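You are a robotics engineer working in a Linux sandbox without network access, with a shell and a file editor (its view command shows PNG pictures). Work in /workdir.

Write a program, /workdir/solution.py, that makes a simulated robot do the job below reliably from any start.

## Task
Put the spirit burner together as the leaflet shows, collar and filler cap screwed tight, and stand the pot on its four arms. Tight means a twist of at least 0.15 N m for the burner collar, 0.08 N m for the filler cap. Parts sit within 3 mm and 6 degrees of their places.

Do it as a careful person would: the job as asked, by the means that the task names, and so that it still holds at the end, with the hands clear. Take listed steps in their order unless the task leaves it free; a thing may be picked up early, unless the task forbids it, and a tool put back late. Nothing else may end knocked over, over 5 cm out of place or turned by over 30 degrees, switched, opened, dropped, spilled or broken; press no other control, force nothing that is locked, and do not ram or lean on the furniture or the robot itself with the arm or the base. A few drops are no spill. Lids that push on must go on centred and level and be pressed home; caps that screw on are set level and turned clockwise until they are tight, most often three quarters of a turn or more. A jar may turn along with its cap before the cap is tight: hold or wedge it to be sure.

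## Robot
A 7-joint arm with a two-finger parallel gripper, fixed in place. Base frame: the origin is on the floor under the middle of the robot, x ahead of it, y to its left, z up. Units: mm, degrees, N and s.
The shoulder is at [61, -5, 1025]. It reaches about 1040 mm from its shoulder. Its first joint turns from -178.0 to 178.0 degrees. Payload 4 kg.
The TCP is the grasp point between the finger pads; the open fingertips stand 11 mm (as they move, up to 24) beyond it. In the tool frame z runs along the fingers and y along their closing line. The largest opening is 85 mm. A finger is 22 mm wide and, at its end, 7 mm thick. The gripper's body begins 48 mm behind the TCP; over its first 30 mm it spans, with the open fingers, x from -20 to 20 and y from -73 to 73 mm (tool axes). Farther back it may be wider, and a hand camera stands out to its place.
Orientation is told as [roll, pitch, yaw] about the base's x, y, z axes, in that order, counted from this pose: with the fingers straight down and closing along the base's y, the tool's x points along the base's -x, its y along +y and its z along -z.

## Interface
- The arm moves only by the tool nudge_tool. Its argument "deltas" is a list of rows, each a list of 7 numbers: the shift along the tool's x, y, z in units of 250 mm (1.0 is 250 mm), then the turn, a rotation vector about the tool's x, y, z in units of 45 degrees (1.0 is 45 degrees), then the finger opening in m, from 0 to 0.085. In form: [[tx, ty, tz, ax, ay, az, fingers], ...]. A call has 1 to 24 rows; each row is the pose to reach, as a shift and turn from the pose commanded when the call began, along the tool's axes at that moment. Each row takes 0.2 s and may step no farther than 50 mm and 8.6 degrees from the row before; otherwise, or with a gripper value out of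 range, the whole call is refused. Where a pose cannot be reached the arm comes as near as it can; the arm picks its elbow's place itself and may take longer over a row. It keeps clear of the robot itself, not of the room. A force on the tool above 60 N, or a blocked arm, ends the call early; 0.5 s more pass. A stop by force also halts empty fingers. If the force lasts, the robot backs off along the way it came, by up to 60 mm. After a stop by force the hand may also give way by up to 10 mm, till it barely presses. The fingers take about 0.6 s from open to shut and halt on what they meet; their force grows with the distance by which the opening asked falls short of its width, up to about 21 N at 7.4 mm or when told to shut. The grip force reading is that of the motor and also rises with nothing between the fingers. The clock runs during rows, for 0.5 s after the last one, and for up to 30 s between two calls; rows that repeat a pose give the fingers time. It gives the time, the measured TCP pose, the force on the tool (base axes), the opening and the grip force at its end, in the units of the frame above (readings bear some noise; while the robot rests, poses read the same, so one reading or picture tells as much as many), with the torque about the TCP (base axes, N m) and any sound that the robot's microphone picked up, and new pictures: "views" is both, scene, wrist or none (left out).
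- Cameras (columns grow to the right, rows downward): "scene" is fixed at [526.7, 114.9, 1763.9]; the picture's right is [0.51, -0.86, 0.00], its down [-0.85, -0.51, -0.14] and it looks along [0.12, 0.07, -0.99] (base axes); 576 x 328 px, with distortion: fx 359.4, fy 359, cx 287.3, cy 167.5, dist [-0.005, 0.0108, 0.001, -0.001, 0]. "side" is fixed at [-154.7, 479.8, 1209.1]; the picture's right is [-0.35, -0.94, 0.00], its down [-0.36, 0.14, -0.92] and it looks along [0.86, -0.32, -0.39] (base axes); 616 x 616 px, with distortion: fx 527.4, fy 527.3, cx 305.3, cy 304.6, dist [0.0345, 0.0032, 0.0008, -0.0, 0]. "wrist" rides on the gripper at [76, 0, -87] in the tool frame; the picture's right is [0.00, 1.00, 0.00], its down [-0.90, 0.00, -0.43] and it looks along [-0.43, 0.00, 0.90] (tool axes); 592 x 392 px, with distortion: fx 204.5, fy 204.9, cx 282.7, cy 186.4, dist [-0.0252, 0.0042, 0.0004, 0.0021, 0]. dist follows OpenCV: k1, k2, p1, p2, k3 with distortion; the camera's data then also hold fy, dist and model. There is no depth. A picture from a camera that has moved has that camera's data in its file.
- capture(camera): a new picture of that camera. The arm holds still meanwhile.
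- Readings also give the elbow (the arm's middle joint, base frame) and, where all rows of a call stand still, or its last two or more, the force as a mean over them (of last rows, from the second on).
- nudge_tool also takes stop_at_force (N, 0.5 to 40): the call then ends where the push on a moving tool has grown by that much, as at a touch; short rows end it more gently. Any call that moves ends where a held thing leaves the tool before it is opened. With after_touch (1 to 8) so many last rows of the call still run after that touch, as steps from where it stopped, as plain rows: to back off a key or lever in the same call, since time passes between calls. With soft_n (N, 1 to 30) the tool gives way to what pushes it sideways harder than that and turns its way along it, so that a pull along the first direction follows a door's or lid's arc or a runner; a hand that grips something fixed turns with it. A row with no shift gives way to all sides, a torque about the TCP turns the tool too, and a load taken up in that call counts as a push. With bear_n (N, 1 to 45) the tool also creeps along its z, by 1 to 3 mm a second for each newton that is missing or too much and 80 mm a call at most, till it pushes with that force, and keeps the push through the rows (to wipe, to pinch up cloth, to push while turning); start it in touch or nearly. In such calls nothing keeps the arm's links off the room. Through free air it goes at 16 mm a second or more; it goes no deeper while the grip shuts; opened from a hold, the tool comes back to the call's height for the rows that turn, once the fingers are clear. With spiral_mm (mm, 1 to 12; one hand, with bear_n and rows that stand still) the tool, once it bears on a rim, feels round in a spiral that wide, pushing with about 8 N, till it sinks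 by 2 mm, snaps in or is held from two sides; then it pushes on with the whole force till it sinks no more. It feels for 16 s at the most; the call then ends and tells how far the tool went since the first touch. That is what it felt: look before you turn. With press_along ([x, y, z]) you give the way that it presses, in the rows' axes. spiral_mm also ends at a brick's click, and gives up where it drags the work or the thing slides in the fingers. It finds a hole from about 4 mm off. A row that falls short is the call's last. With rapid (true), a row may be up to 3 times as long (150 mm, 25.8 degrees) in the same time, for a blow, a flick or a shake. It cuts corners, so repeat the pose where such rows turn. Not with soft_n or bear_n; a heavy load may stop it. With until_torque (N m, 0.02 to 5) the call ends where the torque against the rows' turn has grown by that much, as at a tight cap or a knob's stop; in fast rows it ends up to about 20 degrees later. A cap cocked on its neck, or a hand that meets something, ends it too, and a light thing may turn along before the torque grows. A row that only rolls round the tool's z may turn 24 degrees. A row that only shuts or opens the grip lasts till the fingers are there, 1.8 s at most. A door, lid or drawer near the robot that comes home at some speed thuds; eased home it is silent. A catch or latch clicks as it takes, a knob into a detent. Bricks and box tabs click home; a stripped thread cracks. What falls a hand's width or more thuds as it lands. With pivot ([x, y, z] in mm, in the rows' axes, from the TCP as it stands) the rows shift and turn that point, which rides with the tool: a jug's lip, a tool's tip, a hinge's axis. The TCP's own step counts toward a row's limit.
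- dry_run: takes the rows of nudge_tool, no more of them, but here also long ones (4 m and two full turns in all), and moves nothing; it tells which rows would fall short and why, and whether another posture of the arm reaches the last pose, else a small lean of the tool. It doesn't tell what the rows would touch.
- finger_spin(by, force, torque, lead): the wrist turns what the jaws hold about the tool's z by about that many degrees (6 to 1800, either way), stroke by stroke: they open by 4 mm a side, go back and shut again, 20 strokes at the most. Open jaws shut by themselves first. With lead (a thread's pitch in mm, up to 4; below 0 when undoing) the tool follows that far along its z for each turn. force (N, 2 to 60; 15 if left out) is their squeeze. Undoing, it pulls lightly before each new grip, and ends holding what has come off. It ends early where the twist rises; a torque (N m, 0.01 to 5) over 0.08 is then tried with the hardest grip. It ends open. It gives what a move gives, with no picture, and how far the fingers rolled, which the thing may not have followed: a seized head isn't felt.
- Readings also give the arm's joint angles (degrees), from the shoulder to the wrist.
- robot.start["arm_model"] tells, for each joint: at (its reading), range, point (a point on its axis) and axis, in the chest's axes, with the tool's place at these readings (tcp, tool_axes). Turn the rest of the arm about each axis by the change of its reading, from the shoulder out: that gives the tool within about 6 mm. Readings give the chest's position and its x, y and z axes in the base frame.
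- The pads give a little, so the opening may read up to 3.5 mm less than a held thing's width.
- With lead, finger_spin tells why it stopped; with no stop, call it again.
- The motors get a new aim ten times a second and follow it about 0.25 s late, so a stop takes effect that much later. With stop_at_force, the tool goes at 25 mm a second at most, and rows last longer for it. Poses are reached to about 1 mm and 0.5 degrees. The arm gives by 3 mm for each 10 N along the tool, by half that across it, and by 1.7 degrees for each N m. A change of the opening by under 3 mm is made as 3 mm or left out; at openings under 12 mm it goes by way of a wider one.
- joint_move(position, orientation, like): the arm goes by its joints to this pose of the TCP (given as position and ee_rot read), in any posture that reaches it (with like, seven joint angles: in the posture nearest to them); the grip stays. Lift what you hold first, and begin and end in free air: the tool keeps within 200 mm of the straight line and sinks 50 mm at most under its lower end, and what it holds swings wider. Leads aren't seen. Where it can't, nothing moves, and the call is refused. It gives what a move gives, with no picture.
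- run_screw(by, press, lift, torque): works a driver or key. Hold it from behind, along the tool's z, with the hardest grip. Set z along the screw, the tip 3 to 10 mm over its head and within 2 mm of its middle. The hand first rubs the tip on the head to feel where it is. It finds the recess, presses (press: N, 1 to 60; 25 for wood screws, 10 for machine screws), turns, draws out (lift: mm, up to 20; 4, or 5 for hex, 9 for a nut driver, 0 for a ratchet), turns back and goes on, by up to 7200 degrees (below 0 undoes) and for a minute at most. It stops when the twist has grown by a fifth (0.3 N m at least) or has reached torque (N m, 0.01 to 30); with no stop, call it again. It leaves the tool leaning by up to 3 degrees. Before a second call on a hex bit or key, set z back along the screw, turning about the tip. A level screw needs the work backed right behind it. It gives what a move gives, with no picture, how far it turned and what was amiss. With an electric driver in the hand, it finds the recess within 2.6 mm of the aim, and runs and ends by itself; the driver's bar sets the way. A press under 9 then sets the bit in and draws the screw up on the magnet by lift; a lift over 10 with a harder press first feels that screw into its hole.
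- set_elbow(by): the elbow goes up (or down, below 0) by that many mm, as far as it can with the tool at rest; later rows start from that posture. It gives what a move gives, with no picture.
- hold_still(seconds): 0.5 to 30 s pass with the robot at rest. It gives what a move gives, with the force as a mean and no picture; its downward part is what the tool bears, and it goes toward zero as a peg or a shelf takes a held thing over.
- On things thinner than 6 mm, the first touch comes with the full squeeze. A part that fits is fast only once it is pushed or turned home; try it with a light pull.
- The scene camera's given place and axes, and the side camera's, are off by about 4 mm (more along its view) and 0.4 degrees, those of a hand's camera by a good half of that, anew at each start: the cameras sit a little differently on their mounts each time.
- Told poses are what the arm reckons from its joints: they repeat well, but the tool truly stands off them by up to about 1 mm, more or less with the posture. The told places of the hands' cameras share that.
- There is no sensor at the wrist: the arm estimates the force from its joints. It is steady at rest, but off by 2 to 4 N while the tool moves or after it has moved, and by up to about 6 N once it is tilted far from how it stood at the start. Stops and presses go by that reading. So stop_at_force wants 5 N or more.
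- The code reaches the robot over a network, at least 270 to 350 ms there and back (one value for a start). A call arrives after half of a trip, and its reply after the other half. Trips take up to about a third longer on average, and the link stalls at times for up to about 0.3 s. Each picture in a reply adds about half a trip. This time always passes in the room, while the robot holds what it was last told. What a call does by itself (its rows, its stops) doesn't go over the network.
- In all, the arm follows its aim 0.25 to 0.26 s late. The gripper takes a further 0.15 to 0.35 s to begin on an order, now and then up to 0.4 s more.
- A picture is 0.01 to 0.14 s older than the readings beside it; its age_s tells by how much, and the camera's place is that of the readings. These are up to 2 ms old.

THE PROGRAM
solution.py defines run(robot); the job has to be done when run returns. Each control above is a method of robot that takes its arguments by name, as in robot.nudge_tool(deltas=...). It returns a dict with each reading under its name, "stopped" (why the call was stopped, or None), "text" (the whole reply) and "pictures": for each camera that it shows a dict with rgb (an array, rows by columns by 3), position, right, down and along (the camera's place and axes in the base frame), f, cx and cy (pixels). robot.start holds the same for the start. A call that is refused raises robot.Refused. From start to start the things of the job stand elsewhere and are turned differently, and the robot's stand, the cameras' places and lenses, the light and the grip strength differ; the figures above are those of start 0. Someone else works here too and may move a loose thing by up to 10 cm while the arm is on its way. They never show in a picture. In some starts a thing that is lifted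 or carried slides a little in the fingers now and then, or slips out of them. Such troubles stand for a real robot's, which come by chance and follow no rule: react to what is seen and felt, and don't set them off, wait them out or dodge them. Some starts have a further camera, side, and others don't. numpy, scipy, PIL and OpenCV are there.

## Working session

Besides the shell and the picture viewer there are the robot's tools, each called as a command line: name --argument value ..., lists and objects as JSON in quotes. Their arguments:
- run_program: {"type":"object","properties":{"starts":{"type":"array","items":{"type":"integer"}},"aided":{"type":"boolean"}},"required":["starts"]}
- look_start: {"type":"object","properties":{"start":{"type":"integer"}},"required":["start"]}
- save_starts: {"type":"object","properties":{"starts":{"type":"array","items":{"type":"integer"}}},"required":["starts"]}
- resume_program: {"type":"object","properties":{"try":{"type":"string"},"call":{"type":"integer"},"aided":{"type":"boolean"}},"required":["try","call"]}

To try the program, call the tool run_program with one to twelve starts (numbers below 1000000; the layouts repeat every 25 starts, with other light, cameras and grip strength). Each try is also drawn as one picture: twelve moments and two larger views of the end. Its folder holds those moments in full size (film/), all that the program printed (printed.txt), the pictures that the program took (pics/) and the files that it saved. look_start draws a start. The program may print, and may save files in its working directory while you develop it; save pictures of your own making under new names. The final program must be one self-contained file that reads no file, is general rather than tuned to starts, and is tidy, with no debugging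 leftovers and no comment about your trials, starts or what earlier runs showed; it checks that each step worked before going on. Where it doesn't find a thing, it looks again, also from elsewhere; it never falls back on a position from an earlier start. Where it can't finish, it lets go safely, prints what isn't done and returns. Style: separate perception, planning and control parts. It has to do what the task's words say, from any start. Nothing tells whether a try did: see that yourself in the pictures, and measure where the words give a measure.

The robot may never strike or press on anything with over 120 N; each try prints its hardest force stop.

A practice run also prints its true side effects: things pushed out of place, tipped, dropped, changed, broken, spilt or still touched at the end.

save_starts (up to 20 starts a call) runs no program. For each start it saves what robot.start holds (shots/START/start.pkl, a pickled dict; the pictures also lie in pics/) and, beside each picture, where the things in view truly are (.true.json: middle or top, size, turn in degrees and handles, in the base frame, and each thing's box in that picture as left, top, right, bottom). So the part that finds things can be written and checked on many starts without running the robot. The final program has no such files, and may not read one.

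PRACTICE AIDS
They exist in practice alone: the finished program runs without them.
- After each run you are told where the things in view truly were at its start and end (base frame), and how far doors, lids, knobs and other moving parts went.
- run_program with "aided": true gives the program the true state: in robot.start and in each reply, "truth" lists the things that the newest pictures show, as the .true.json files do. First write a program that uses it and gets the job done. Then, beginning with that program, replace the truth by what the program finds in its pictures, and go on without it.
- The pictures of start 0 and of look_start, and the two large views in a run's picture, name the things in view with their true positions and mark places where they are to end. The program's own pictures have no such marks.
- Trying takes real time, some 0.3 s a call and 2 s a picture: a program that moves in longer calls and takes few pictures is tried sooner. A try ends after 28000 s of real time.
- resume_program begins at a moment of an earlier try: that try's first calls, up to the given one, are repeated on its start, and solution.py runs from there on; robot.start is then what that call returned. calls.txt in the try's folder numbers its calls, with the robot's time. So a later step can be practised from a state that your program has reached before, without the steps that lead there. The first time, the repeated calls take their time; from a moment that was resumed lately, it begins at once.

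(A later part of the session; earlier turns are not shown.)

```bash
cd /workdir && cat src/3_views.py src/4_finding.py
```

```text
# ======================================================================================
# Perception: pictures, and fitting shapes to their edges
# ======================================================================================

BOARD_GREY = 128
FIXED = 1e-3
SLIDING = (20, 20, FIXED, FIXED, FIXED, FIXED)
STANDING = (20, 20, FIXED, FIXED, FIXED, 20)
LEVEL = (20, 20, 20, FIXED, FIXED, 20)
FREE = (20, 20, 20, 30, 30, 30)


class Mount:
    """Where the hand's camera sits on the tool, and the gains that make the board read a mid grey."""

    def __init__(self):
        self.pose = CAMERA_MOUNT
        self.gains = np.ones(3)


class View:
    """A picture with its camera: a fixed one, or the hand's if the tool's pose is given."""

    def __init__(self, picture, mount=None, tool=None, opening=None):
        self.rgb = np.asarray(picture["rgb"])[..., :3]
        self.focal = np.array([picture["f"], picture.get("fy", picture["f"])])
        self.centre = np.array([picture["cx"], picture["cy"]])
        self.distortion = np.array(picture.get("dist", np.zeros(5)), float)
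        self.tool, self.opening, self.mount = tool, opening, mount or Mount()
        if tool is None:
            axes = np.transpose([picture["right"], picture["down"], picture["along"]])
            self.mount.pose = Pose(picture["position"], Rotation.from_matrix(axes).as_matrix())
        self.hand = [] if tool is None else [Body(fingers(round(opening)), tool)]

    @property
    def camera(self):
        return self.mount.pose if self.tool is None else self.tool @ self.mount.pose

    def raw(self):
        return self.rgb.astype(np.float32)

    def colours(self, pixels):
        """The balanced colours at an array of pixels."""
        grid = pixels.reshape(len(pixels), -1, 2).astype(np.float32)
        found = cv2.remap(self.raw, grid, None, cv2.INTER_CUBIC, borderMode=cv2.BORDER_REPLICATE)
        return found.reshape(*pixels.shape[:-1], 3) * self.mount.gains

    def likeness(self, colour, pixels):
        """How well the picture fits a colour at an array of pixels."""
        logs = np.log((np.maximum(self.colours(pixels), 0) + 8) / (BOARD_GREY + 8))
        return COLOURS[colour](logs[..., 0] - logs[..., 1], logs[..., 1] - logs[..., 2], logs.max(-1))

    def uncovered(self, bodies, pixels):
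        """1 at the pixels that are in the picture and show neither the hand nor one of the bodies, else 0."""
        mask = np.ones(self.rgb.shape[:2], np.uint8)
        for body in (*self.hand, *bodies):
            for solid in body.shape.solids:
                outline = cv2.convexHull(self.project((body.pose @ solid.pose).to_outer(solid.corners)).astype(np.int32))
                cv2.fillConvexPoly(mask, outline, 0)
        return cv2.remap(cv2.erode(mask, None), pixels.astype(np.float32), None, cv2.INTER_NEAREST)

    def project(self, points):
        seen = self.camera.to_inner(points)
        x, y = np.clip(seen[..., :2] / np.maximum(seen[..., 2:], 1e-3), -3, 3).T
        k1, k2, p1, p2, k3 = self.distortion
        r = x * x + y * y
        radial = 1 + r * (k1 + r * (k2 + r * k3))
        bent = np.array([x * radial + 2 * p1 * x * y + p2 * (r + 2 * x * x),
                         y * radial + 2 * p2 * x * y + p1 * (r + 2 * y * y)])
        return bent.T * self.focal + self.centre

    def rays(self, pixels):
        flat = ((np.asarray(pixels, float) - self.centre) / self.focal).reshape(-1, 1, 2)
        straight = cv2.undistortPoints(flat, np.eye(3), self.distortion)[:, 0]
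        return unit(np.c_[straight, np.ones(len(straight))]) @ self.camera.R.T

    def on_level(self, pixels, z):
        """Where the pixels' rays meet the level z."""
        eye, rays = self.camera.p, self.rays(pixels)
        return eye + rays * ((z - eye[2]) / np.minimum(rays[:, 2], -0.05))[:, None]

    def contains(self, pixels, margin=4):
        return ((pixels > margin) & (pixels < np.array(self.rgb.shape[1::-1]) - 1 - margin)).all(-1)

    def scale(self, point):
        """Pixels for each mm at a point."""
        return self.focal[0] / max(self.camera.to_inner(point)[2], 1)


@dataclass
class Edges:
    """A body's visible edges in a view: points in its own frame, their pixels and the ways across them."""
    points: np.ndarray
    pixels: np.ndarray
    normals: np.ndarray


def visible_edges(view, body, others=()):
    eye = view.camera.p
    points, tangents = body.shape.edges(body.pose.to_inner(eye))
    places = body.pose.to_outer(points)
    seen = view.contains(view.project(places))
    for blocker in (body, *view.hand, *others):
        seen[seen] = ~blocker.hides(eye, places[seen])
    pixels = view.project(places[seen])
    ways = unit(view.project(places[seen] + 0.1 * tangents[seen] @ body.pose.R.T) - pixels)
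    return Edges(points[seen], pixels, np.c_[ways[:, 1], -ways[:, 0]])


def nearest_steps(view, edges, reach):
    """The offsets in pixels to the likeliest colour step across each edge point, and how clear that step is."""
    if not len(edges.pixels):
        return np.zeros(0), np.zeros(0)
    offsets = np.arange(-reach - 1.25, reach + 1.3, 0.5)
    across = edges.pixels[:, None] + offsets[:, None] * edges.normals[:, None]
    ways = edges.normals[:, None, ::-1] * (-1, 1)
    colours = sum(view.colours(across + k * ways) for k in (-1, 0, 1)) / 3
    steps = norm(colours[:, 3:] + colours[:, 2:-1] - colours[:, 1:-2] - colours[:, :-3]) / 2
    offsets = (offsets[3:] + offsets[:-3])[1:-1] / 2
    before, here, after = steps[:, :-2], steps[:, 1:-1], steps[:, 2:]
    likelihood = ((here >= before) & (here > after)) * np.sqrt(here) * np.exp(-(offsets / reach) ** 2 / 0.72)
    best = np.arange(len(steps)), likelihood.argmax(1)
    fraction = (before - after)[best] / np.minimum((before - 2 * here + after)[best], -1e-6)
    return offsets[best[1]] + np.clip(fraction, -1, 1) / 4, (likelihood[best] > 0) * np.clip((here[best] - 4) / 16, 0, 1)


def edge_equations(view, body, edges, targets):
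    """The misses in pixels, and how they change with the body's pose and with the camera's mount."""
    places, camera = body.pose.to_outer(edges.points), view.camera
    seen = camera.to_inner(places)
    sideways = edges.normals * view.focal / seen[:, 2:]
    pull = np.c_[sideways, -(sideways * seen[:, :2]).sum(1) / seen[:, 2]] @ camera.R.T
    by_body = np.c_[pull, np.radians(np.cross(places - body.middle, pull))]
    tool = np.eye(3) if view.tool is None else view.tool.R
    by_mount = -np.c_[pull @ tool, np.radians(np.cross(places - camera.p, pull)) @ tool]
    return ((view.project(places) - targets) * edges.normals).sum(1), by_body, by_mount


def fit(body, views, slack, reaches=(5, 4, 3, 2, 2), others=(), axes=np.eye(3), mount=None):
    """Moves a body till its edges lie on those in the views.

    slack tells how far it may well shift along and turn about the axes. With a mount, that is fitted too, and the
    finger pads, whose place on the tool is known, help with it.
    """
    frame = np.kron(np.eye(2), axes)
    stiffness = np.diag(np.r_[slack, [3 if mount else FIXED] * 3, [0.3 if mount else FIXED] * 3] ** -2.0)
    moved = np.zeros(12)
    sightings = [(view, body) for view in views]
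    if mount:
        sightings += [(view, Body(Shape(*pads(view.opening)), view.tool)) for view in views[-2:]]
    for reach in reaches:
        matches = []
        for view, seen in sightings:
            edges = visible_edges(view, seen, others)
            offsets, weights = nearest_steps(view, edges, reach)
            matches.append((view, seen, edges, edges.pixels + offsets[:, None] * edges.normals, weights))
        for _ in range(3):
            matrix, vector = stiffness.copy(), -stiffness @ moved
            for view, seen, edges, targets, weights in matches:
                misses, by_body, by_mount = edge_equations(view, seen, edges, targets)
                slopes = np.c_[by_body @ frame * (seen is body), by_mount]
                weighted = slopes.T * weights / (1 + (misses / max(0.4, reach / 4)) ** 2)
                matrix += weighted @ slopes
                vector -= weighted @ misses
            step = np.linalg.solve(matrix, vector)
            moved += step
            body.pose = body.pose.turned(axes @ step[3:6], body.middle).shifted(axes @ step[:3])
            if mount:
                mount.pose = mount.pose.turned(step[9:], mount.pose.p).shifted(step[6:9])
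    return body


def edges_shown(body, views, others=()):
    """For each visible edge point of a body, how well the views show it, from 0 to 1."""
    steps = [nearest_steps(view, visible_edges(view, body, others), 2) for view in views]
    return np.concatenate([weights * np.exp(-(offsets / 1.2) ** 2) for offsets, weights in steps])


def edge_support(body, views, others=()):
    """The share of a body's visible edges that the views show."""
    shown = edges_shown(body, views, others)
    return shown.sum() / max(len(shown), 30)


def best_shown(bodies, views, others=()):
    return max(bodies, key=lambda body: edge_support(body, views, others))


def swung(body, angles):
    """The body turned about its own axis by each of the angles."""
    return [Body(body.shape, body.pose @ upright(0 * Z, angle)) for angle in angles]


# ======================================================================================
# Perception: finding things
# ======================================================================================


@dataclass
class Berth:
    """Where a part is let down on a host: its pose there, and the first and last heights at which it may catch."""
    host: Body
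    seat: Pose
    entry: float
    rim: float


class Bench:
    """What is known of the workplace: the board, the tank, the loose things and the parts on the tank."""

    def __init__(self):
        self.board = self.tank = None
        self.loose = {}
        self.stowed = set()
        self.seated = {}

    def things(self):
        return {**self.loose, **{part: Body(part.shape, self.tank.pose @ pose) for part, pose in self.seated.items()}}

    def bodies(self, without=None):
        return [self.tank, *[body for thing, body in self.things().items() if thing is not without]]

    def alike(self, thing):
        """The other bodies that have this thing's colour."""
        found = [body for other, body in self.things().items() if other is not thing and other.colour == thing.colour]
        return found + [self.tank] * (thing.colour in ("brass", "wood", "copper"))

    def seat(self, part):
        return Berth(self.tank, part.seat, *part.rims)

    def holder(self, part):
        """The body of the holder that a part stands in, if it does."""
        holders = [self.loose[holder] for holder, (parts, _) in HOLDERS.items() if part in parts and holder in self.loose]
        return holders[0] if holders and part in self.stowed else None

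    def free_slots(self, part):
        """The berths in the holder that takes this kind of part."""
        taken = [self.loose[other].pose.p for other in self.stowed if other is not part]
        return [Berth(self.loose[holder], pose, *holder.rims)
                for holder, (parts, slots) in HOLDERS.items() if part in parts and holder in self.loose
                for slot in slots for pose in slot
                if all(norm(self.loose[holder].pose.to_outer(pose.p) - place) > 15 for place in taken)]

    @property
    def level(self):
        return self.board.pose.p[2]

    def beyond(self, points):
        """How far the points lie outside the board's edge."""
        return (np.abs(self.board.pose.to_inner(points)[..., :2]) - BOARD_HALF).max(-1)

    def ground(self, points, margin=0):
        return self.level - BOARD_THICKNESS * (self.beyond(points) > margin)

    def unrest(self, thing, body):
        """How far a body is from lying at rest: sunk into the ground, or hovering clear of everything."""
        points = body.pose.to_outer(body.shape.skin)
        sunk = (self.ground(points, -4) - points[:, 2]).max()
        gaps = [other.gap(points, 30) for other in self.bodies(thing)]
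        return max(sunk, min((points[:, 2] - self.ground(points, 4)).min(), *gaps))


def grid(half_x, half_y, cell):
    """Points of the plane z = 0, in rows along x."""
    x, y = np.meshgrid(*[np.arange(-(half // cell), half // cell + 1) * cell for half in (half_x, half_y)])
    return np.dstack([x, y, 0 * x])


def overhead(views, colour, points, covers=()):
    """How well a grid of points fits a colour: the mean of the views, where near ones count most."""
    total, weight = 0, 1e-12
    for view in views:
        pixels = view.project(points)
        nearness = view.uncovered((), pixels) / norm(points - view.camera.p) ** 4
        total = total + nearness * view.likeness(colour, pixels) * view.uncovered(covers, pixels)
        weight = weight + nearness
    return (total / weight).astype(np.float32)


def ring_round(centre):
    """Points on the board just outside the tank."""
    return centre + (TANK_RADIUS + 14) * np.array([[direction(angle) for angle in range(0, 360, 4)]])


def spot_tank(view):
    """The tank's rough place: a round brass patch on plain grey, as far off as its size tells."""
    pixels = np.dstack(np.meshgrid(*map(np.arange, view.rgb.shape[1::-1])))
    brass = (view.likeness("brass", pixels) > 0.5).astype(np.uint8)
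    brass = cv2.morphologyEx(cv2.morphologyEx(brass, cv2.MORPH_CLOSE, None), cv2.MORPH_OPEN, None)
    eye, best, found = view.camera.p, 0.55, None
    for contour in cv2.findContours(brass, cv2.RETR_EXTERNAL, cv2.CHAIN_APPROX_NONE)[0]:
        if cv2.contourArea(contour) < 600 or not view.contains(contour, 1).all():
            continue
        outline = view.on_level(contour[:, 0], eye[2] - 100)[:, :2].astype(np.float32)
        centre, radius = cv2.minEnclosingCircle(outline)
        roundness = cv2.contourArea(cv2.convexHull(outline)) / (np.pi * radius ** 2)
        place = eye + (np.r_[centre, eye[2] - 100] - eye) * TANK_RADIUS / radius - Z * 6
        disc = place + grid(55, 55, 4)
        ring = np.log(view.colours(view.project(ring_round(place)))[0].clip(0) + 8)
        cast = np.median(ring, axis=0)
        plain = np.mean(np.ptp(ring - cast, axis=1) < 0.15) * (np.ptp(cast) < 0.45)
        score = roundness ** 2 * np.sqrt(plain * view.likeness("brass", view.project(disc)).mean())
        if score > best:
            best, found = score, place
    return found


def balance(view, place):
    """Sets the camera's gains by the board round the tank."""
    view.mount.gains = view.mount.gains * BOARD_GREY / np.median(view.colours(view.project(ring_round(place)))[0], axis=0)


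def find_tank(place, views, mount=None):
    """The tank near a place: first its round body, then its sockets, then the peg and the filler neck."""
    tank = Body(Shape(TANK.solids[0]), Pose(place))
    fit(tank, views, LEVEL if mount else SLIDING, (14, 12, 10, 8, 6, 5, 4), mount=mount)
    for yaws in (range(0, 90, 3), range(0, 360, 90)):
        tank = best_shown(swung(Body(TANK, tank.pose), yaws), views)
        fit(tank, views, LEVEL if mount else STANDING, (8, 6, 5, 4, 3, 2, 2), mount=mount)
    return tank


def track_tank(pose, views, others):
    """The tank, which may have slid or turned somewhat from a pose."""
    centred = fit(Body(Shape(TANK.solids[0]), pose), views, SLIDING, (12, 9, 6, 4), others)
    guesses = Body(TANK, pose), best_shown(swung(Body(TANK, centred.pose), range(-30, 31, 3)), views, others)
    return best_shown([fit(guess, views, STANDING, others=others) for guess in guesses], views, others)


def find_board(views, tank):
    """The grey rectangle that the tank stands on."""
    cell = 5
    points = tank.pose.p + grid(500, 500, cell)
    grey = overhead(views, "grey", points)
    window, best = grid(350, 350, cell), []
    for yaw in range(0, 180, 2):
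        outside = (np.abs(upright(-Z, yaw).to_inner(window)[..., :2]) - BOARD_HALF).max(-1)
        kernel = np.select([outside < -25, outside < 0, outside < 25], [0.2, 1, -1]).astype(np.float32)
        scores = cv2.matchTemplate(grey - 0.5, kernel, cv2.TM_CCORR)
        _, score, _, (column, row) = cv2.minMaxLoc(scores)
        best.append((score, upright(points[row + len(window) // 2, column + len(window) // 2], yaw)))
    return fit(Body(BOARD, max(best, key=lambda entry: entry[0])[1]), views, STANDING, (8, 6, 4, 3), [tank])


def spots(thing, views, bench, count):
    """The places where the views show most of a thing's colour at its size, the likeliest first."""
    cell = 2
    points = bench.board.pose.to_outer(grid(*(BOARD_HALF + 90), cell))
    height = min(thing.shape.middle[2], 20)
    points[..., 2] = bench.ground(points) + height
    likeness = overhead(views, thing.colour, points, bench.alike(thing))
    if thing.colour == "wood":
        likeness *= bench.beyond(points) < -3
    size = 0.45 * min(thing.shape.radius, 65) / cell
    response = cv2.GaussianBlur(likeness, (0, 0), size) - 2 * cv2.GaussianBlur(likeness, (0, 0), 3 * size)
    response *= np.interp(bench.beyond(points), (25, 90), (1, 0.3))
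    peaks = (response == cv2.dilate(response, np.ones((9, 9)))) & (response > 0.01)
    return points[peaks][np.argsort(-response[peaks])[:count]]


class Patch:
    """A square of one view round a place, for laying a thing's outline over its colour."""

    HALF = 20

    def __init__(self, view, thing, place, shifts, covers):
        self.eye, self.blank = view.camera.p, thing.blank
        cell = thing.shape.radius / (self.HALF - 5)
        frame = Pose(place, turn(turn_between(Z, place - self.eye)))
        margin = int(norm(shifts).max() / cell) + 1
        points = frame.to_outer(grid(self.HALF + margin, self.HALF + margin, 1) * cell)
        pixels = view.project(points)
        self.known = view.uncovered(covers, pixels).astype(np.float32)
        self.likeness = (view.likeness(thing.colour, pixels) * self.known).astype(np.float32)
        self.rays = unit(points[margin:-margin, margin:-margin] - self.eye)
        self.offsets = ((shifts @ frame.R)[None, :, :2] / cell + margin).astype(np.float32)

    def overlap(self, body):
        """For each shift of the body, what its outline shares with the colour, and what the two cover together."""
        sight = body.pose.to_inner(self.eye), self.rays.reshape(-1, 3) @ body.pose.R
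        inside = body.shape.depth(*sight) < (self.blank.depth(*sight) if self.blank else np.inf)
        inside = inside.reshape(self.rays.shape[:2]).astype(np.float32)
        border = cv2.dilate(inside, None, iterations=5) - inside
        shared = cv2.matchTemplate(self.likeness, inside, cv2.TM_CCORR)
        seen = cv2.matchTemplate(0.2 + 0.8 * self.known, inside, cv2.TM_CCORR)
        joint = seen + cv2.matchTemplate(self.likeness, border, cv2.TM_CCORR)
        return np.array([cv2.remap(table, self.offsets, None, cv2.INTER_LINEAR)[0] for table in (shared, joint)])


def sketches(thing, place, views, bench):
    """The thing in each of its attitudes, shifted to where it best covers its colour, with that share; best first."""
    step = 1.2 + thing.shape.radius / 15
    shifts = np.array(list(itertools.product(range(-6, 7), repeat=3))) * step
    patches = [Patch(view, thing, place, shifts, bench.alike(thing)) for view in views]
    found = []
    for attitude in thing.attitudes:
        body = Body(thing.shape, Pose(place - attitude @ thing.shape.heart, attitude))
        shared, joint = sum(patch.overlap(body) for patch in patches)
        sunk = bench.ground(place + shifts, -8) - body.corners[:, 2].min() - shifts[:, 2]
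        shares = shared / joint - 0.03 * np.maximum(sunk - step, 0) - 0.002 * np.maximum(-sunk - BOARD_THICKNESS, 0)
        body.pose = body.pose.shifted(shifts[shares.argmax()])
        found.append((shares.max(), body))
    return sorted(found, key=lambda entry: -entry[0])


def recognise(thing, place, views, bench):
    """The thing near a place as it lies there, with how well its colour and its edges agree with the views."""
    others = [bench.board, *bench.bodies(thing)]
    ranked = sketches(thing, place, views, bench)
    finalists = ranked[:8] + [entry for entry in ranked[8:] if entry[1].pose.tilt % 180 < 1 and not thing.keyed]
    results = []
    for share, body in finalists:
        fit(body, views, LEVEL if thing in HOLDERS else FREE, (6, 4, 3, 2), others)
        share -= 0.05 * max(0, bench.unrest(thing, body) - 4)
        results.append((share, body, edges_shown(body, views, others)))
    count = max(len(shown) for _, _, shown in results) + 1
    share, body, _ = max(results, key=lambda entry: entry[0] + 2 * (entry[2] - 0.45).sum() / count)
    settle(thing, body, views, bench)
    return body, share, edge_support(body, views, others)


def settle(thing, body, views, bench):
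    """Refines a body's pose. One that is nearly level and nearly on the ground is taken to stand there."""
    others = [bench.board, *bench.bodies(thing)]
    fit(body, views, FREE, (3, 2, 2), others)
    if thing.reversible and body.pose.tilt > 90:
        body.pose = body.pose.turned(body.pose.R[:, 0] * 180, body.middle)
    if not thing.keyed:
        body.pose = Pose(body.pose.p, turn(Z * bearing(body.pose.axis)) @ turn(Y * body.pose.tilt))
    normal = body.pose.R[:, 1] if thing in ARMS else body.pose.axis
    level = [axis for axis in (Z, -Z) if angle_between(normal, axis) < 10]
    if level:
        standing = Body(body.shape, body.pose.turned(turn_between(normal, level[0]), body.middle))
        floating = standing.corners[:, 2].min() - bench.ground(body.middle)
        if abs(floating) < 4:
            body.pose = standing.pose.shifted(-Z * floating)
            fit(body, views, STANDING if thing.keyed else SLIDING, (3, 2, 2), others)


def still_shown(body, views):
    """How well the views show a body standing about where it stood."""
    return edge_support(fit(Body(body.shape, body.pose), views, STANDING), views)


def nearest_views(views, place, count=4):
    """The views that show a place from nearest."""
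    seeing = [view for view in views if view.uncovered((), view.project(place + grid(20, 20, 20))).all()]
    return sorted(seeing, key=lambda view: norm(view.camera.p - place))[:count]


def search(thing, views, bench, rejected=()):
    """The body that is likeliest to be this thing anywhere on or by the board, or None."""
    best, found = 0.6, None
    for place in spots(thing, views, bench, 6):
        near = nearest_views(views, place)
        if len(near) < 2:
            continue
        body, share, support = recognise(thing, place, near, bench)
        doubts = sum(norm(body.middle - other) < 20 for other in rejected)
        score = share + support - max(0, bench.beyond(body.middle) - 30) / 200 - 0.2 * doubts
        if score > best and not any(other.gap(body.middle[None], 0) < -2 for other in bench.bodies(thing)):
            best, found = score, body
        if best > 1.3:
            break
    return found


def fit_stowed(part, pose, views, others):
    """A part that stands in a slot. A flat one counts as not leaning sideways: held so, it would jam."""
    slack = 3, 3, 0.3, FIXED if part.keyed else 1.5, 1.5, 1.5
    return fit(Body(part.shape, pose), views, slack, (4, 3, 2, 2), others, pose.R)


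def occupant(part, holder, slot, views, bench):
    """The part as it stands in a holder's slot, or None if the slot is empty."""
    near = nearest_views(views, holder.pose.to_outer(slot[0].p), 5)
    others = bench.bodies(part)
    body = best_shown([fit_stowed(part, holder.pose @ pose, near, others) for pose in slot], near, others)
    return body if near and edge_support(body, near, others) > 0.3 else None


def take_stock(views, bench, rejected):
    """Finds the holders and all parts that are not yet on the tank."""
    bench.loose, bench.stowed = {}, set()
    for thing, (parts, slots) in HOLDERS.items():
        holder = search(thing, views, bench)
        if holder is None:
            continue
        bench.loose[thing] = holder
        wanted = [part for part in parts if part not in bench.seated]
        for slot in slots:
            body = occupant(wanted[0], holder, slot, views, bench) if wanted else None
            if body is not None:
                bench.stowed.add(wanted[0])
                bench.loose[wanted.pop(0)] = body
    for part in sorted(PARTS, key=lambda part: (part is TUBE or part in ARMS, -part.shape.radius)):
        if part not in bench.seated and part not in bench.loose:
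            body = search(part, views, bench, rejected[part])
            if body is not None:
                bench.loose[part] = body


def slide(shape, held, view):
    """How far a gripped shape has slid down from its pose in the tool's frame: 0 unless the view clearly shows it."""
    def shown(drop):
        return edge_support(Body(shape, (view.tool @ held).shifted(-Z * drop)), [view]) + 0.15 * (drop == 0)

    return max([0, *range(2, 13)], key=shown)


def off_seat(part, views, bench):
    """A part as it is seen about its seat: the body, how far and how much turned it is from there, and how well it shows."""
    others, seat = bench.bodies(part), Body(part.shape, bench.tank.pose @ part.seat)
    body = fit(Body(part.shape, seat.pose), views, (4, 4, 6, 3, 3, FIXED), others=others)
    if part.keyed:
        body = fit(best_shown(swung(body, range(-12, 13)), views, others), views, (4, 4, 6, 3, 3, 3), others=others)
    return body, body.middle - seat.middle, norm(turn_vector(body.pose.R @ seat.pose.R.T)), edge_support(body, views, others)
```

```bash
cd /workdir && cat src/5_planning.py src/7_control.py
```

```text
# ======================================================================================
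# Planning
# ======================================================================================

DOWN = np.diag([1.0, -1, -1])
MOST_ROLL = 162
MOST_LEAN = 60
LEAST_REACH, MOST_REACH = 270, 731
LIFT = 30
HOVER = 13
SAG = 8
PITCHES = [*np.arange(-180, -20, 7.5), *range(-20, 21, 2), *np.arange(22.5, 180, 7.5)]
REGRIP_COST = 4
STROKE = 100
# The board's surroundings are not known. For bands of height over the board: how far beyond its edge the hand may go.
LEEWAY = ((-np.inf, 68, 26), (68, 195, 40), (195, 285, 140))


def pointing_down(heading):
    """The tool's axes with the fingers straight down and the camera's side toward a heading."""
    return turn(Z * heading) @ DOWN


def lean_and_heading(axes):
    lean = turn_between(-Z, axes[:, 2])
    return lean, bearing(turn(-lean) @ axes[:, 0])


def plain_roll(tool):
    """About what the last joint reads at a pose that does not lean."""
    return wrap(lean_and_heading(tool.R)[1] - bearing(tool.p - SHOULDER))


def to_wrist(tool):
    return tool.p - WRIST_LENGTH * tool.axis - SHOULDER


def strain(tool):
    """0 where the arm takes a pose with ease, more near its limits and infinite beyond them."""
    reach = to_wrist(tool)
    length, left = norm(reach), unit(np.cross(Z, reach))
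    if not LEAST_REACH < length < MOST_REACH or norm(reach[:2]) < 150:
        return np.inf
    dip = np.arccos((length ** 2 + FOREARM ** 2 - UPPER_ARM ** 2) / (2 * length * FOREARM))
    forearm = turn(left * np.degrees(dip)) @ unit(reach)
    hinge = np.cross(forearm, tool.axis)
    hinge *= np.copysign(1, hinge @ left)
    roll = np.degrees(np.arctan2(tool.R[:, 0] @ hinge, tool.R[:, 0] @ np.cross(tool.axis, hinge)))
    roll, bend = max(abs(roll), abs(plain_roll(tool))), angle_between(forearm, tool.axis)
    if roll > MOST_ROLL or bend > 110:
        return np.inf
    swing = angle_between(hinge, left)
    return max(0, roll - 100) / 40 + max(0, length - 710) / 25 + max(0, bend - 95) / 15 + max(0, swing - 45) / 30


def within_reach(tool):
    """The pose leaned outward as little as it takes to reach it."""
    outward = np.cross(unit(at_height(tool.p - SHOULDER, 0)), Z)
    leaned = (tool.turned(outward * lean, tool.p) for lean in range(0, 45, 2))
    return next((pose for pose in leaned if norm(to_wrist(pose)) < MOST_REACH - 6), tool)


def turning(start, goal):
    """The cost of rolling the wrist from one pose to another."""
    return abs(plain_roll(goal) - plain_roll(start)) / 200


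def passage(start, goals, joint, step=45, swing=8):
    """Poses along straight lines through the goals, turning the way that keeps the last joint in range."""
    poses, roll = [], joint + wrap(plain_roll(start) - joint)
    for goal in goals:
        (lean, heading), (new_lean, new_heading) = lean_and_heading(start.R), lean_and_heading(goal.R)
        change = wrap(new_heading - heading)
        if abs(change) > 20:
            change += 360 * round((plain_roll(goal) - roll - change) / 360)
        count = int(max(norm(goal.p - start.p) / step, np.hypot(change, 1.3 * norm(new_lean - lean)) / swing)) + 1
        for share in np.arange(1, count + 1) / count:
            axes = turn(lean + share * (new_lean - lean)) @ pointing_down(heading + share * change)
            poses.append(Pose(start.p + share * (goal.p - start.p), axes))
        start, roll = goal, roll + change + wrap(plain_roll(goal) - roll - change)
    return poses


def cheapest(options, appraise, patience=400):
    """The best of the options, pairs of a cost and an item. appraise gives an item's further cost and its result.

    Once one will do, only so many more are tried as patience allows.
    """
    least, best = np.inf, None
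    for cost, item in sorted(options, key=lambda option: option[0]):
        patience -= least < np.inf
        if cost >= least or patience < 0:
            break
        further, result = appraise(item)
        if cost + further < least:
            least, best = cost + further, result
    return least, best


@functools.cache
def hand_points(opening):
    """Points all over the hand, and how far each has to stay from the ground."""
    solids = (*fingers(opening).solids, *HAND_BODY)
    margins = [0.6] * 2 + [1.5] * 6 + [8] * (len(solids) - 8)
    points = [s.pose.to_outer(np.vstack([s.corners[:12], s.rims[0][::1 + int(np.sqrt(2 * margin))]]))
              for s, margin in zip(solids, margins)]
    tips = itertools.product((-PAD_HALF_WIDTH, PAD_HALF_WIDTH), (-opening / 2 - 4, opening / 2 + 4), [tip_reach(opening)])
    points[0] = np.vstack([points[0], list(tips)])
    return np.vstack(points), np.concatenate([np.full(len(p), margin) for p, margin in zip(points, margins)])


@functools.cache
def approaches(part):
    """The ways to come at a part: each a hold, the tool's pitch against its line and the tool's pose on the part."""
    found = []
    for hold in part.holds:
        for closing, pitch in itertools.product(hold.closings, PITCHES):
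            way = turn(closing * pitch) @ -hold.line
            axes = np.transpose([np.cross(closing, way), closing, way])
            found.append((hold, pitch, Pose(hold.centre + way * (hold.depth - tip_reach(hold.width)), axes)))
    return found


@functools.cache
def bites(hold, pitch):
    """Where the hold's centre may lie on the pads, with the tool pitched against its line; each with a cost."""
    line = np.linspace(-0.5, 0.5, 25) * hold.length

    def contact(side, depth, angle):
        back = depth + line * np.cos(np.radians(angle))
        inside = np.min([PAD_HALF_WIDTH - abs(side + line * np.sin(np.radians(angle))), back, PAD_LENGTH - back], axis=0)
        return np.clip(inside / 4, 0, 1).mean() * (inside.max() > 1.5)

    found = []
    for side, deeper in itertools.product((0, -3, 3, -6, 6, -9, 9), np.arange(-9, 9.1, 1.5)):
        share = contact(side, hold.depth + deeper, pitch) / contact(0, hold.depth, 0)
        if share > 0.15:
            cost = 3 * max(0, 1 - share) + (side / 8) ** 2 + abs(deeper) / 10
            found.append((cost, np.array([side, 0, tip_reach(hold.width) - hold.depth - deeper])))
    # A thin plate that lies flat can only be nipped with the pads' lowest corners.
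    if hold.plate and 30 <= abs(pitch) <= 90:
        down = turn(Y * np.copysign(90 - abs(pitch), pitch)) @ Z
        corner = np.array([PAD_HALF_WIDTH * np.sign(round(down[0], 2)), 0, tip_reach(hold.width)])
        found.append((3, corner - 1.1 * down))
    return found


def settings(part, axis, regrip=REGRIP_COST):
    """The tool's leans that set a part down, given its axis in the tool's frame. Each comes with a cost, which counts
    the further grips that it takes to stand the part up."""
    found = []
    for lean in np.arange(-50, 51, 2.5):
        tilt = angle_between(DOWN @ turn(Y * lean) @ axis, Z)
        steep = abs(lean) / 100 + max(0, abs(lean) - 42) / 8
        if tilt < 0.45 * part.tipping:
            found.append((steep + 4 * tilt / part.tipping, lean))
        elif 80 < tilt < 110:
            found.append((steep + regrip + abs(tilt - 92) / 15, lean))
        elif tilt > 170:
            found.append((steep + 2 * regrip + (180 - tilt) / 15, lean))
    return sorted(found)[:5]


@dataclass
class Grip:
    """A part in the hand: its pose in the tool's frame, and whether it goes to its seat, a slot or the board so."""
    part: Thing
    held: Pose
    width: float
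    opening: float
    goal: str

    @property
    def stand_off(self):
        """The tool's step back that takes the fingertips well clear of the part."""
        return Pose(Z * (self.held.to_outer(self.part.shape.solids[0].corners)[:, 2].min() - tip_reach(self.width) - 22))

    @property
    def screwing(self):
        """Whether the part is one that screws on, and lies on the tool's axis."""
        return bool(self.part.torque) and self.held.tilt > 178 and norm(self.held.p[:2]) < 1.2


def central_grip(part):
    """The plain grip from above."""
    hold = part.holds[0]
    return Grip(part, Pose(Z * (hold.centre[2] + tip_reach(hold.width) - hold.depth), DOWN), hold.width, hold.width + 12, "seat")


class Planner:
    """Chooses where to look from, how to grip, where to set down and which way to go."""

    def __init__(self, bench):
        self.bench = bench
        self.taken_from = collections.defaultdict(list)

    def trespass(self, points):
        beyond, heights = self.bench.beyond(points), points[:, 2] - self.bench.level
        return sum(beyond[(heights > low) & (heights <= high)].max(initial=free) - free for low, high, free in LEEWAY) / 10

    def crowding(self, points, room, without=None):
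        """0 where the points have that much room to all things, more as they come closer, infinite at a touch."""
        gaps = np.array([body.gap(points, room) for body in self.bench.bodies(without)])
        return np.inf if gaps.min() < 0.3 else 3 * ((1 - gaps / room) ** 2).sum()

    def hazard(self, tool, opening, room, without=None):
        points, margins = hand_points(round(opening))
        points = tool.to_outer(points)
        if (points[:, 2] - margins < self.bench.ground(points, 1)).any():
            return np.inf
        return self.crowding(points, room, without)

    def exposure(self, tool, opening, room, without=None):
        """All that speaks against a pose of the hand."""
        return self.trespass(tool.to_outer(hand_points(round(opening))[0])) + self.hazard(tool, opening, room, without)

    def route(self, start, goal, joint, opening, grip=None):
        """Poses from the start to the goal, no higher than it takes to keep clear."""
        def appraise(vias):
            poses, cost = passage(start, vias, joint, 18), 0
            for tool in poses[:-1]:
                points = tool.to_outer(hand_points(round(opening))[0])
                if grip:
                    load = (tool @ grip.held).to_outer(grip.part.shape.skin)
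                    points = np.vstack([points, load, load - Z * SAG])
                low = max(0, self.bench.level + 20 - points[:, 2].min()) / 5
                out_of_reach = not LEAST_REACH - 8 < norm(to_wrist(tool)) < MOST_REACH + 2
                cost += min(self.crowding(points, 22), 300) + (self.trespass(points) + low) / 3 + 100 * out_of_reach
            return cost, passage(start, vias, joint)

        board, options = self.bench.board.pose, [(0, [goal])]
        inner = np.r_[np.maximum(BOARD_HALF - 100, 0), 0]
        middle = board.to_outer(np.clip(board.to_inner((start.p + goal.p) / 2), -inner, inner))
        for level in {max(start.p[2], goal.p[2], self.bench.level + rise) for rise in (0, 90, 120, 150, 190, 230)}:
            up, over = (within_reach(Pose(at_height(end.p, level), end.R)) for end in (start, goal))
            turning_round = [within_reach(Pose(at_height(middle, level), end.R)) for end in (start, goal)]
            climb = (2 * level - start.p[2] - goal.p[2]) / 300
            options += [(climb + 0.1, [up, over, goal]), (climb + 1, [up, *turning_round, over, goal])]
        return cheapest(options, appraise)[1]

    def vantage(self, start, point, size, eyes):
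        """The best pose for seeing all within a size of a point from one of the eyes, pairs of a cost and a place."""
        outward = np.cross(unit(at_height(point - SHOULDER, 0)), Z)
        around = point + size * np.array([X, -X, Y, -Y, 0 * Z])
        options = []
        for heading, lean in itertools.product(range(0, 360, 30), (0, 15, 30)):
            axes = turn(outward * lean) @ pointing_down(heading)
            extra = lean / 40 + turning(start, Pose(point, axes))
            for cost, eye in eyes:
                x, y, z = (point - eye) @ axes @ CAMERA_MOUNT.R
                if abs(x) < 0.85 * z and 1.6 * size - 0.7 * z < y < 0.6 * z:
                    options.append((cost + extra, Pose(eye - axes @ CAMERA_MOUNT.p, axes)))

        def appraise(tool):
            cost = strain(tool)
            if cost < np.inf:
                eye = tool.to_outer(CAMERA_MOUNT.p)
                blockers = [Body(fingers(round(FULL_OPENING)), tool),
                            *[body for body in self.bench.bodies() if body.gap(around, 2) == 2]]
                cost += 3 * np.any([body.hides(eye, around) for body in blockers], axis=0).mean()
                cost += self.exposure(tool, FULL_OPENING, 25)
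            return cost, tool

        return cheapest(options, appraise)[1]

    def lookouts(self, start, body, count):
        """Poses that show a body from near by and from different sides."""
        point, size = body.middle, max(15, 0.6 * body.shape.radius)
        rays = [turn(Z * side) @ turn(Y * slant) @ Z for slant in (20, 36) for side in range(0, 360, 30)] + [Z]
        chosen, poses = [], []
        for _ in range(count):
            eyes = []
            for ray, rise in itertools.product(rays, (0, 40, 90)):
                apart = min([angle_between(ray, other) for other in chosen] or [20 + angle_between(ray, Z)])
                eyes.append((max(0, 55 - apart) / 15 + rise / 50, point + ray / ray[2] * (118 + 1.6 * size + rise)))
            tool = self.vantage(poses[-1] if poses else start, point, size, eyes)
            if tool is not None:
                poses.append(tool)
                chosen.append(unit(tool.to_outer(CAMERA_MOUNT.p) - point))
        return poses

    def stations(self, round_number):
        """Two rows of poses that show the board and its edges from above, other ones in each round."""
        board = self.bench.board.pose
        if board.to_inner(SHOULDER)[1] > 0:
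            board = board @ upright(0 * Z, 180)
        shift, swing = ((0, 0), (40, 25), (-40, -25))[round_number % 3]
        row, axes = np.array([-230, -80, 80, 230]) + shift, pointing_down(board.yaw + 90 + swing)
        eyes = [(x, -75, 300) for x in row[::-1]] + [(x, 135, 300) for x in row]
        return [within_reach(Pose(board.to_outer(eye) - axes @ CAMERA_MOUNT.p, axes)) for eye in eyes]

    def allot_arms(self):
        """The arms are all alike: shares them out among the free sockets so that the robot is strained least."""
        bench = self.bench
        parts = [part for part in ARMS if part in bench.loose]
        racked = [bench.loose[part] for part in parts if part in bench.stowed]

        @functools.cache
        def effort(part, body):
            ends = body.pose, bench.tank.pose @ part.seat
            costs = [abs(pitch) / 30 + sum(strain((end @ tool).shifted(Z * LIFT)) for end in ends)
                     for _, pitch, tool in approaches(part) if abs(pitch) <= 20]
            return np.minimum(sorted(costs)[:8], 10).mean() if body in racked else 0

        order = min(itertools.permutations(bench.loose[part] for part in parts), key=lambda bodies: sum(map(effort, parts, bodies)))
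        bench.loose.update(zip(parts, order))
        bench.stowed = bench.stowed - set(ARMS) | {part for part in parts if bench.loose[part] in racked}

    def grip(self, start, part, body, tries=0):
        """The best grip on a part: one that takes it to its seat, else one that sets it down in a better way. The
        more tries it has had, the more it counts to get on."""
        options, regrip = [], REGRIP_COST * np.clip(tries, 1, 3)
        self.taken_from[part].append(body.pose)
        for hold, pitch, on_part in approaches(part):
            tool, axes = body.pose @ on_part, on_part.R.T
            lean = 180 - tool.tilt
            if lean > MOST_LEAN:
                continue
            cost = max(strain(tool), strain(tool.shifted(Z * LIFT))) + part.holds.index(hold) / 2 + lean / 50
            cost += turning(start, tool) + 4 * abs(tool.R[2, 1])
            cost += self.trespass(tool.to_outer(hand_points(round(hold.width + 14))[0]))
            standing = body.pose.tilt < 5 and abs(pitch) <= 30
            slender = not part.tipping and abs(pitch) <= 50
            if hold.line[2] and (standing or slender):
                options.append((cost + abs(pitch) / 30 + bool(pitch and part.torque), (hold, pitch, axes, "seat")))
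            if slender and part not in self.bench.stowed:
                options.append((cost + abs(pitch) / 30 + regrip, (hold, pitch, axes, "slot")))
            for further, _ in settings(part, axes[:, 2], regrip)[:1]:
                options.append((cost + regrip + further, (hold, pitch, axes, "board")))
        return cheapest(options, lambda option: self.appraise_grip(part, body, *option), 60)[1]

    def appraise_grip(self, part, body, hold, pitch, axes, goal):
        """The cost and the grip for the best place of the part on the pads, with the tool turned as given."""
        def appraise(option):
            place, spare = option
            grip = Grip(part, Pose(place - axes @ hold.centre, axes), hold.width, hold.width + spare, goal)
            tool = body.pose @ grip.held.inverse()
            for opening, back in ((grip.width, 0), (grip.width + 6, 0), *[(grip.opening, back) for back in (0, 12, 30)]):
                points, margins = hand_points(round(opening))
                points = tool.to_outer(points - Z * back)
                if (points[:, 2] - margins < self.bench.ground(points, 1)).any():
                    return np.inf, None
                if opening > grip.width and body.gap(points, 2) < 2:
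                    return np.inf, None
            return max(self.hazard(tool.shifted(tool.axis * -back), grip.opening, 6, part) for back in (0, 15, 35)), grip

        options = [(bite_cost + spare_cost, (place, spare)) for bite_cost, place in bites(hold, pitch)
                   for spare_cost, spare in ((0, 14), (0.6, 8)) if not (goal == "seat" and place[0] and part.torque)]
        cost, grip = cheapest(options, appraise, 12)
        if grip and goal != "board":
            berths = [self.bench.seat(part)] if goal == "seat" else self.bench.free_slots(part)
            docking = self.docking(body.pose @ grip.held.inverse(), grip, berths, patience=0)[0]
            cost += docking if part.keyed or docking == np.inf else 0
        return cost, grip

    def docking(self, start, grip, berths, patience=72):
        """The cost of the best of the berths for a gripped part, and that berth with the part turned the best way. For a
        part that screws on, that is where each stroke begins."""
        part, options = grip.part, []
        for berth, yaw in itertools.product(berths, [0] if part.keyed else range(0, 360, 5 if grip.screwing else 15)):
            berth = replace(berth, seat=berth.seat @ upright(0 * Z, yaw))
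            tool = berth.host.pose @ berth.seat @ grip.held.inverse()
            options.append((turning(start, tool) / 2, (berth, tool)))

        def appraise(option):
            berth, tool = option
            poses = [tool.turned(-Z * angle, tool.p) for angle in (np.linspace(0, STROKE, 5) if grip.screwing else [0])]
            cost = max(map(strain, [*poses, tool.shifted(Z * (berth.entry + HOVER - berth.seat.p[2]))]))
            if cost < np.inf:
                cost += max(self.exposure(pose, grip.width + 12, 8, part) for pose in poses)
            return cost, berth

        return cheapest(options, appraise, patience)

    def resting(self, start, grip):
        """The tool's pose for setting a part down on a free spot of the board, as nearly upright as may be."""
        part, bench = grip.part, self.bench
        places = bench.board.pose.to_outer(grid(*(BOARD_HALF - 45), 25).reshape(-1, 3))
        free = np.min([body.shape.distance(body.pose.to_inner(places + Z * 4)) for body in bench.bodies(part)], axis=0)
        costs = norm(places - start.p) / 400 + np.maximum(0, part.shape.radius + 55 - free) / 15
        hand, margins = hand_points(round(grip.width))
        options = []
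        for cost, lean in settings(part, grip.held.axis) or [(0, 0)]:
            leaning = Pose(R=DOWN @ turn(Y * lean))
            body = Body(part.shape, leaning @ grip.held)
            foot = body.corners[:, 2].min()
            lowest = min(foot, (leaning.to_outer(hand)[:, 2] - margins).min())
            leaning = leaning.shifted(-at_height(body.pose.to_outer(part.shape.heart), lowest))
            for index, heading in itertools.product(np.argsort(costs)[:30], range(0, 360, 30)):
                tool = upright(places[index], heading) @ leaning
                options.append((cost + (foot - lowest) / 5 + costs[index] + turning(start, tool), (tool, places[index])))

        def appraise(option):
            tool, place = option
            body = Body(part.shape, tool @ grip.held)
            cost = max(strain(tool), strain(tool.shifted(Z * 60)))
            if cost < np.inf:
                cost += self.exposure(tool.shifted(Z), grip.opening, 20, part) + self.crowding(body.corners, 25, part)
            if cost < np.inf and body.pose.tilt > 60:
                side = bearing(body.pose.axis)
                next_grip = upright(place + Z * 32 + direction(side) * 18, side) @ Pose(R=turn(Y * 47) @ pointing_down(180))
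                cost += min(6, strain(next_grip) + self.exposure(next_grip, grip.opening, 10, part))
                cost += 3 * sum(norm(body.pose.p - pose.p) < 50 and angle_between(body.pose.axis, pose.axis) < 40
                                for pose in self.taken_from[part])
            return cost, tool

        return cheapest(options, appraise)[1]
# ======================================================================================
# Control
# ======================================================================================


class Mishap(Exception):
    """A step went wrong in a way that a fresh look and another try may mend."""


class Arm:
    """Moves the tool through poses of the base frame and keeps the latest readings."""

    def __init__(self, robot):
        self.robot = robot
        self.mount = Mount()
        self.reading = robot.start
        self.aim = self.tool
        self.opening = min(FULL_OPENING, self.width)

    @property
    def tool(self):
        angles = Rotation.from_euler("xyz", self.reading["ee_rot"], degrees=True)
        return Pose(self.reading["position"], angles.as_matrix() @ pointing_down(180))

    @property
    def width(self):
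        return self.reading["gripper_width"]

    @property
    def force(self):
        return np.array(self.reading.get("mean force") or self.reading["ft_force"])

    @property
    def roll(self):
        return self.reading["joint angles"][6]

    @property
    def stopped(self):
        return self.reading.get("stopped") or ""

    def view(self):
        """The hand camera's picture of where the arm now stands."""
        pictures = self.reading.get("pictures") or {}
        picture = pictures.get("wrist") or self.robot.capture(camera="wrist")["pictures"]["wrist"]
        return View(picture, self.mount, self.tool, self.width)

    def order(self, name, **arguments):
        try:
            self.reading = getattr(self.robot, name)(**arguments)
        except self.robot.Refused as refusal:
            raise Mishap(f"the robot refused: {refusal}") from None

    def rows(self, poses):
        steps = [self.aim.inverse() @ pose for pose in poses]
        return [[*map(float, np.r_[step.p / 250, turn_vector(step.R) / 45, self.opening / 1000])] for step in steps]

    def send(self, poses, look=False, **options):
        """Runs through the poses, one a row. Tells whether the tool got to the last one."""
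        for first in range(0, len(poses), 24):
            batch = poses[first:first + 24]
            views = "wrist" if look and first + 24 >= len(poses) else "none"
            self.order("nudge_tool", deltas=self.rows(batch), views=views, **options)
            goal, tool = batch[-1], self.tool
            miss, twist = tool.p - goal.p, turn_vector(tool.R @ goal.R.T)
            # The readings scatter about the commanded pose, so a small miss moves the reckoning only a little.
            trust = 1 if self.reading["stopped"] or norm(miss) > 1.5 or norm(twist) > 1 else 0.25
            self.aim = Pose(goal.p + trust * miss, turn(trust * twist) @ goal.R)
            if self.reading["stopped"] or norm(miss) > 5 or norm(twist) > 3:
                return False
        return True

    def move(self, *goals, step=45, look=False, **options):
        poses = passage(self.aim, goals, self.roll, step)
        return self.send(poses + poses[-1:], look, **options)

    def set_opening(self, opening):
        self.opening = float(np.clip(opening, 0, FULL_OPENING))
        self.send([self.aim] * 3)

    def feel_down(self):
        """Bears down and feels round for a way in."""
        self.send([self.aim] * 3, bear_n=10, spiral_mm=4, press_along=[*map(float, -Z @ self.aim.R)])
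        self.aim = self.tool

    def spin(self, angle, torque):
        """Makes a stroke on a thread, clockwise or, below 0, back. Tells whether it met the torque."""
        self.order("finger_spin", by=angle, lead=float(np.copysign(THREAD_LEAD, angle)), torque=torque)
        self.aim, self.opening = self.tool, self.width
        return "twist" in self.stopped
```

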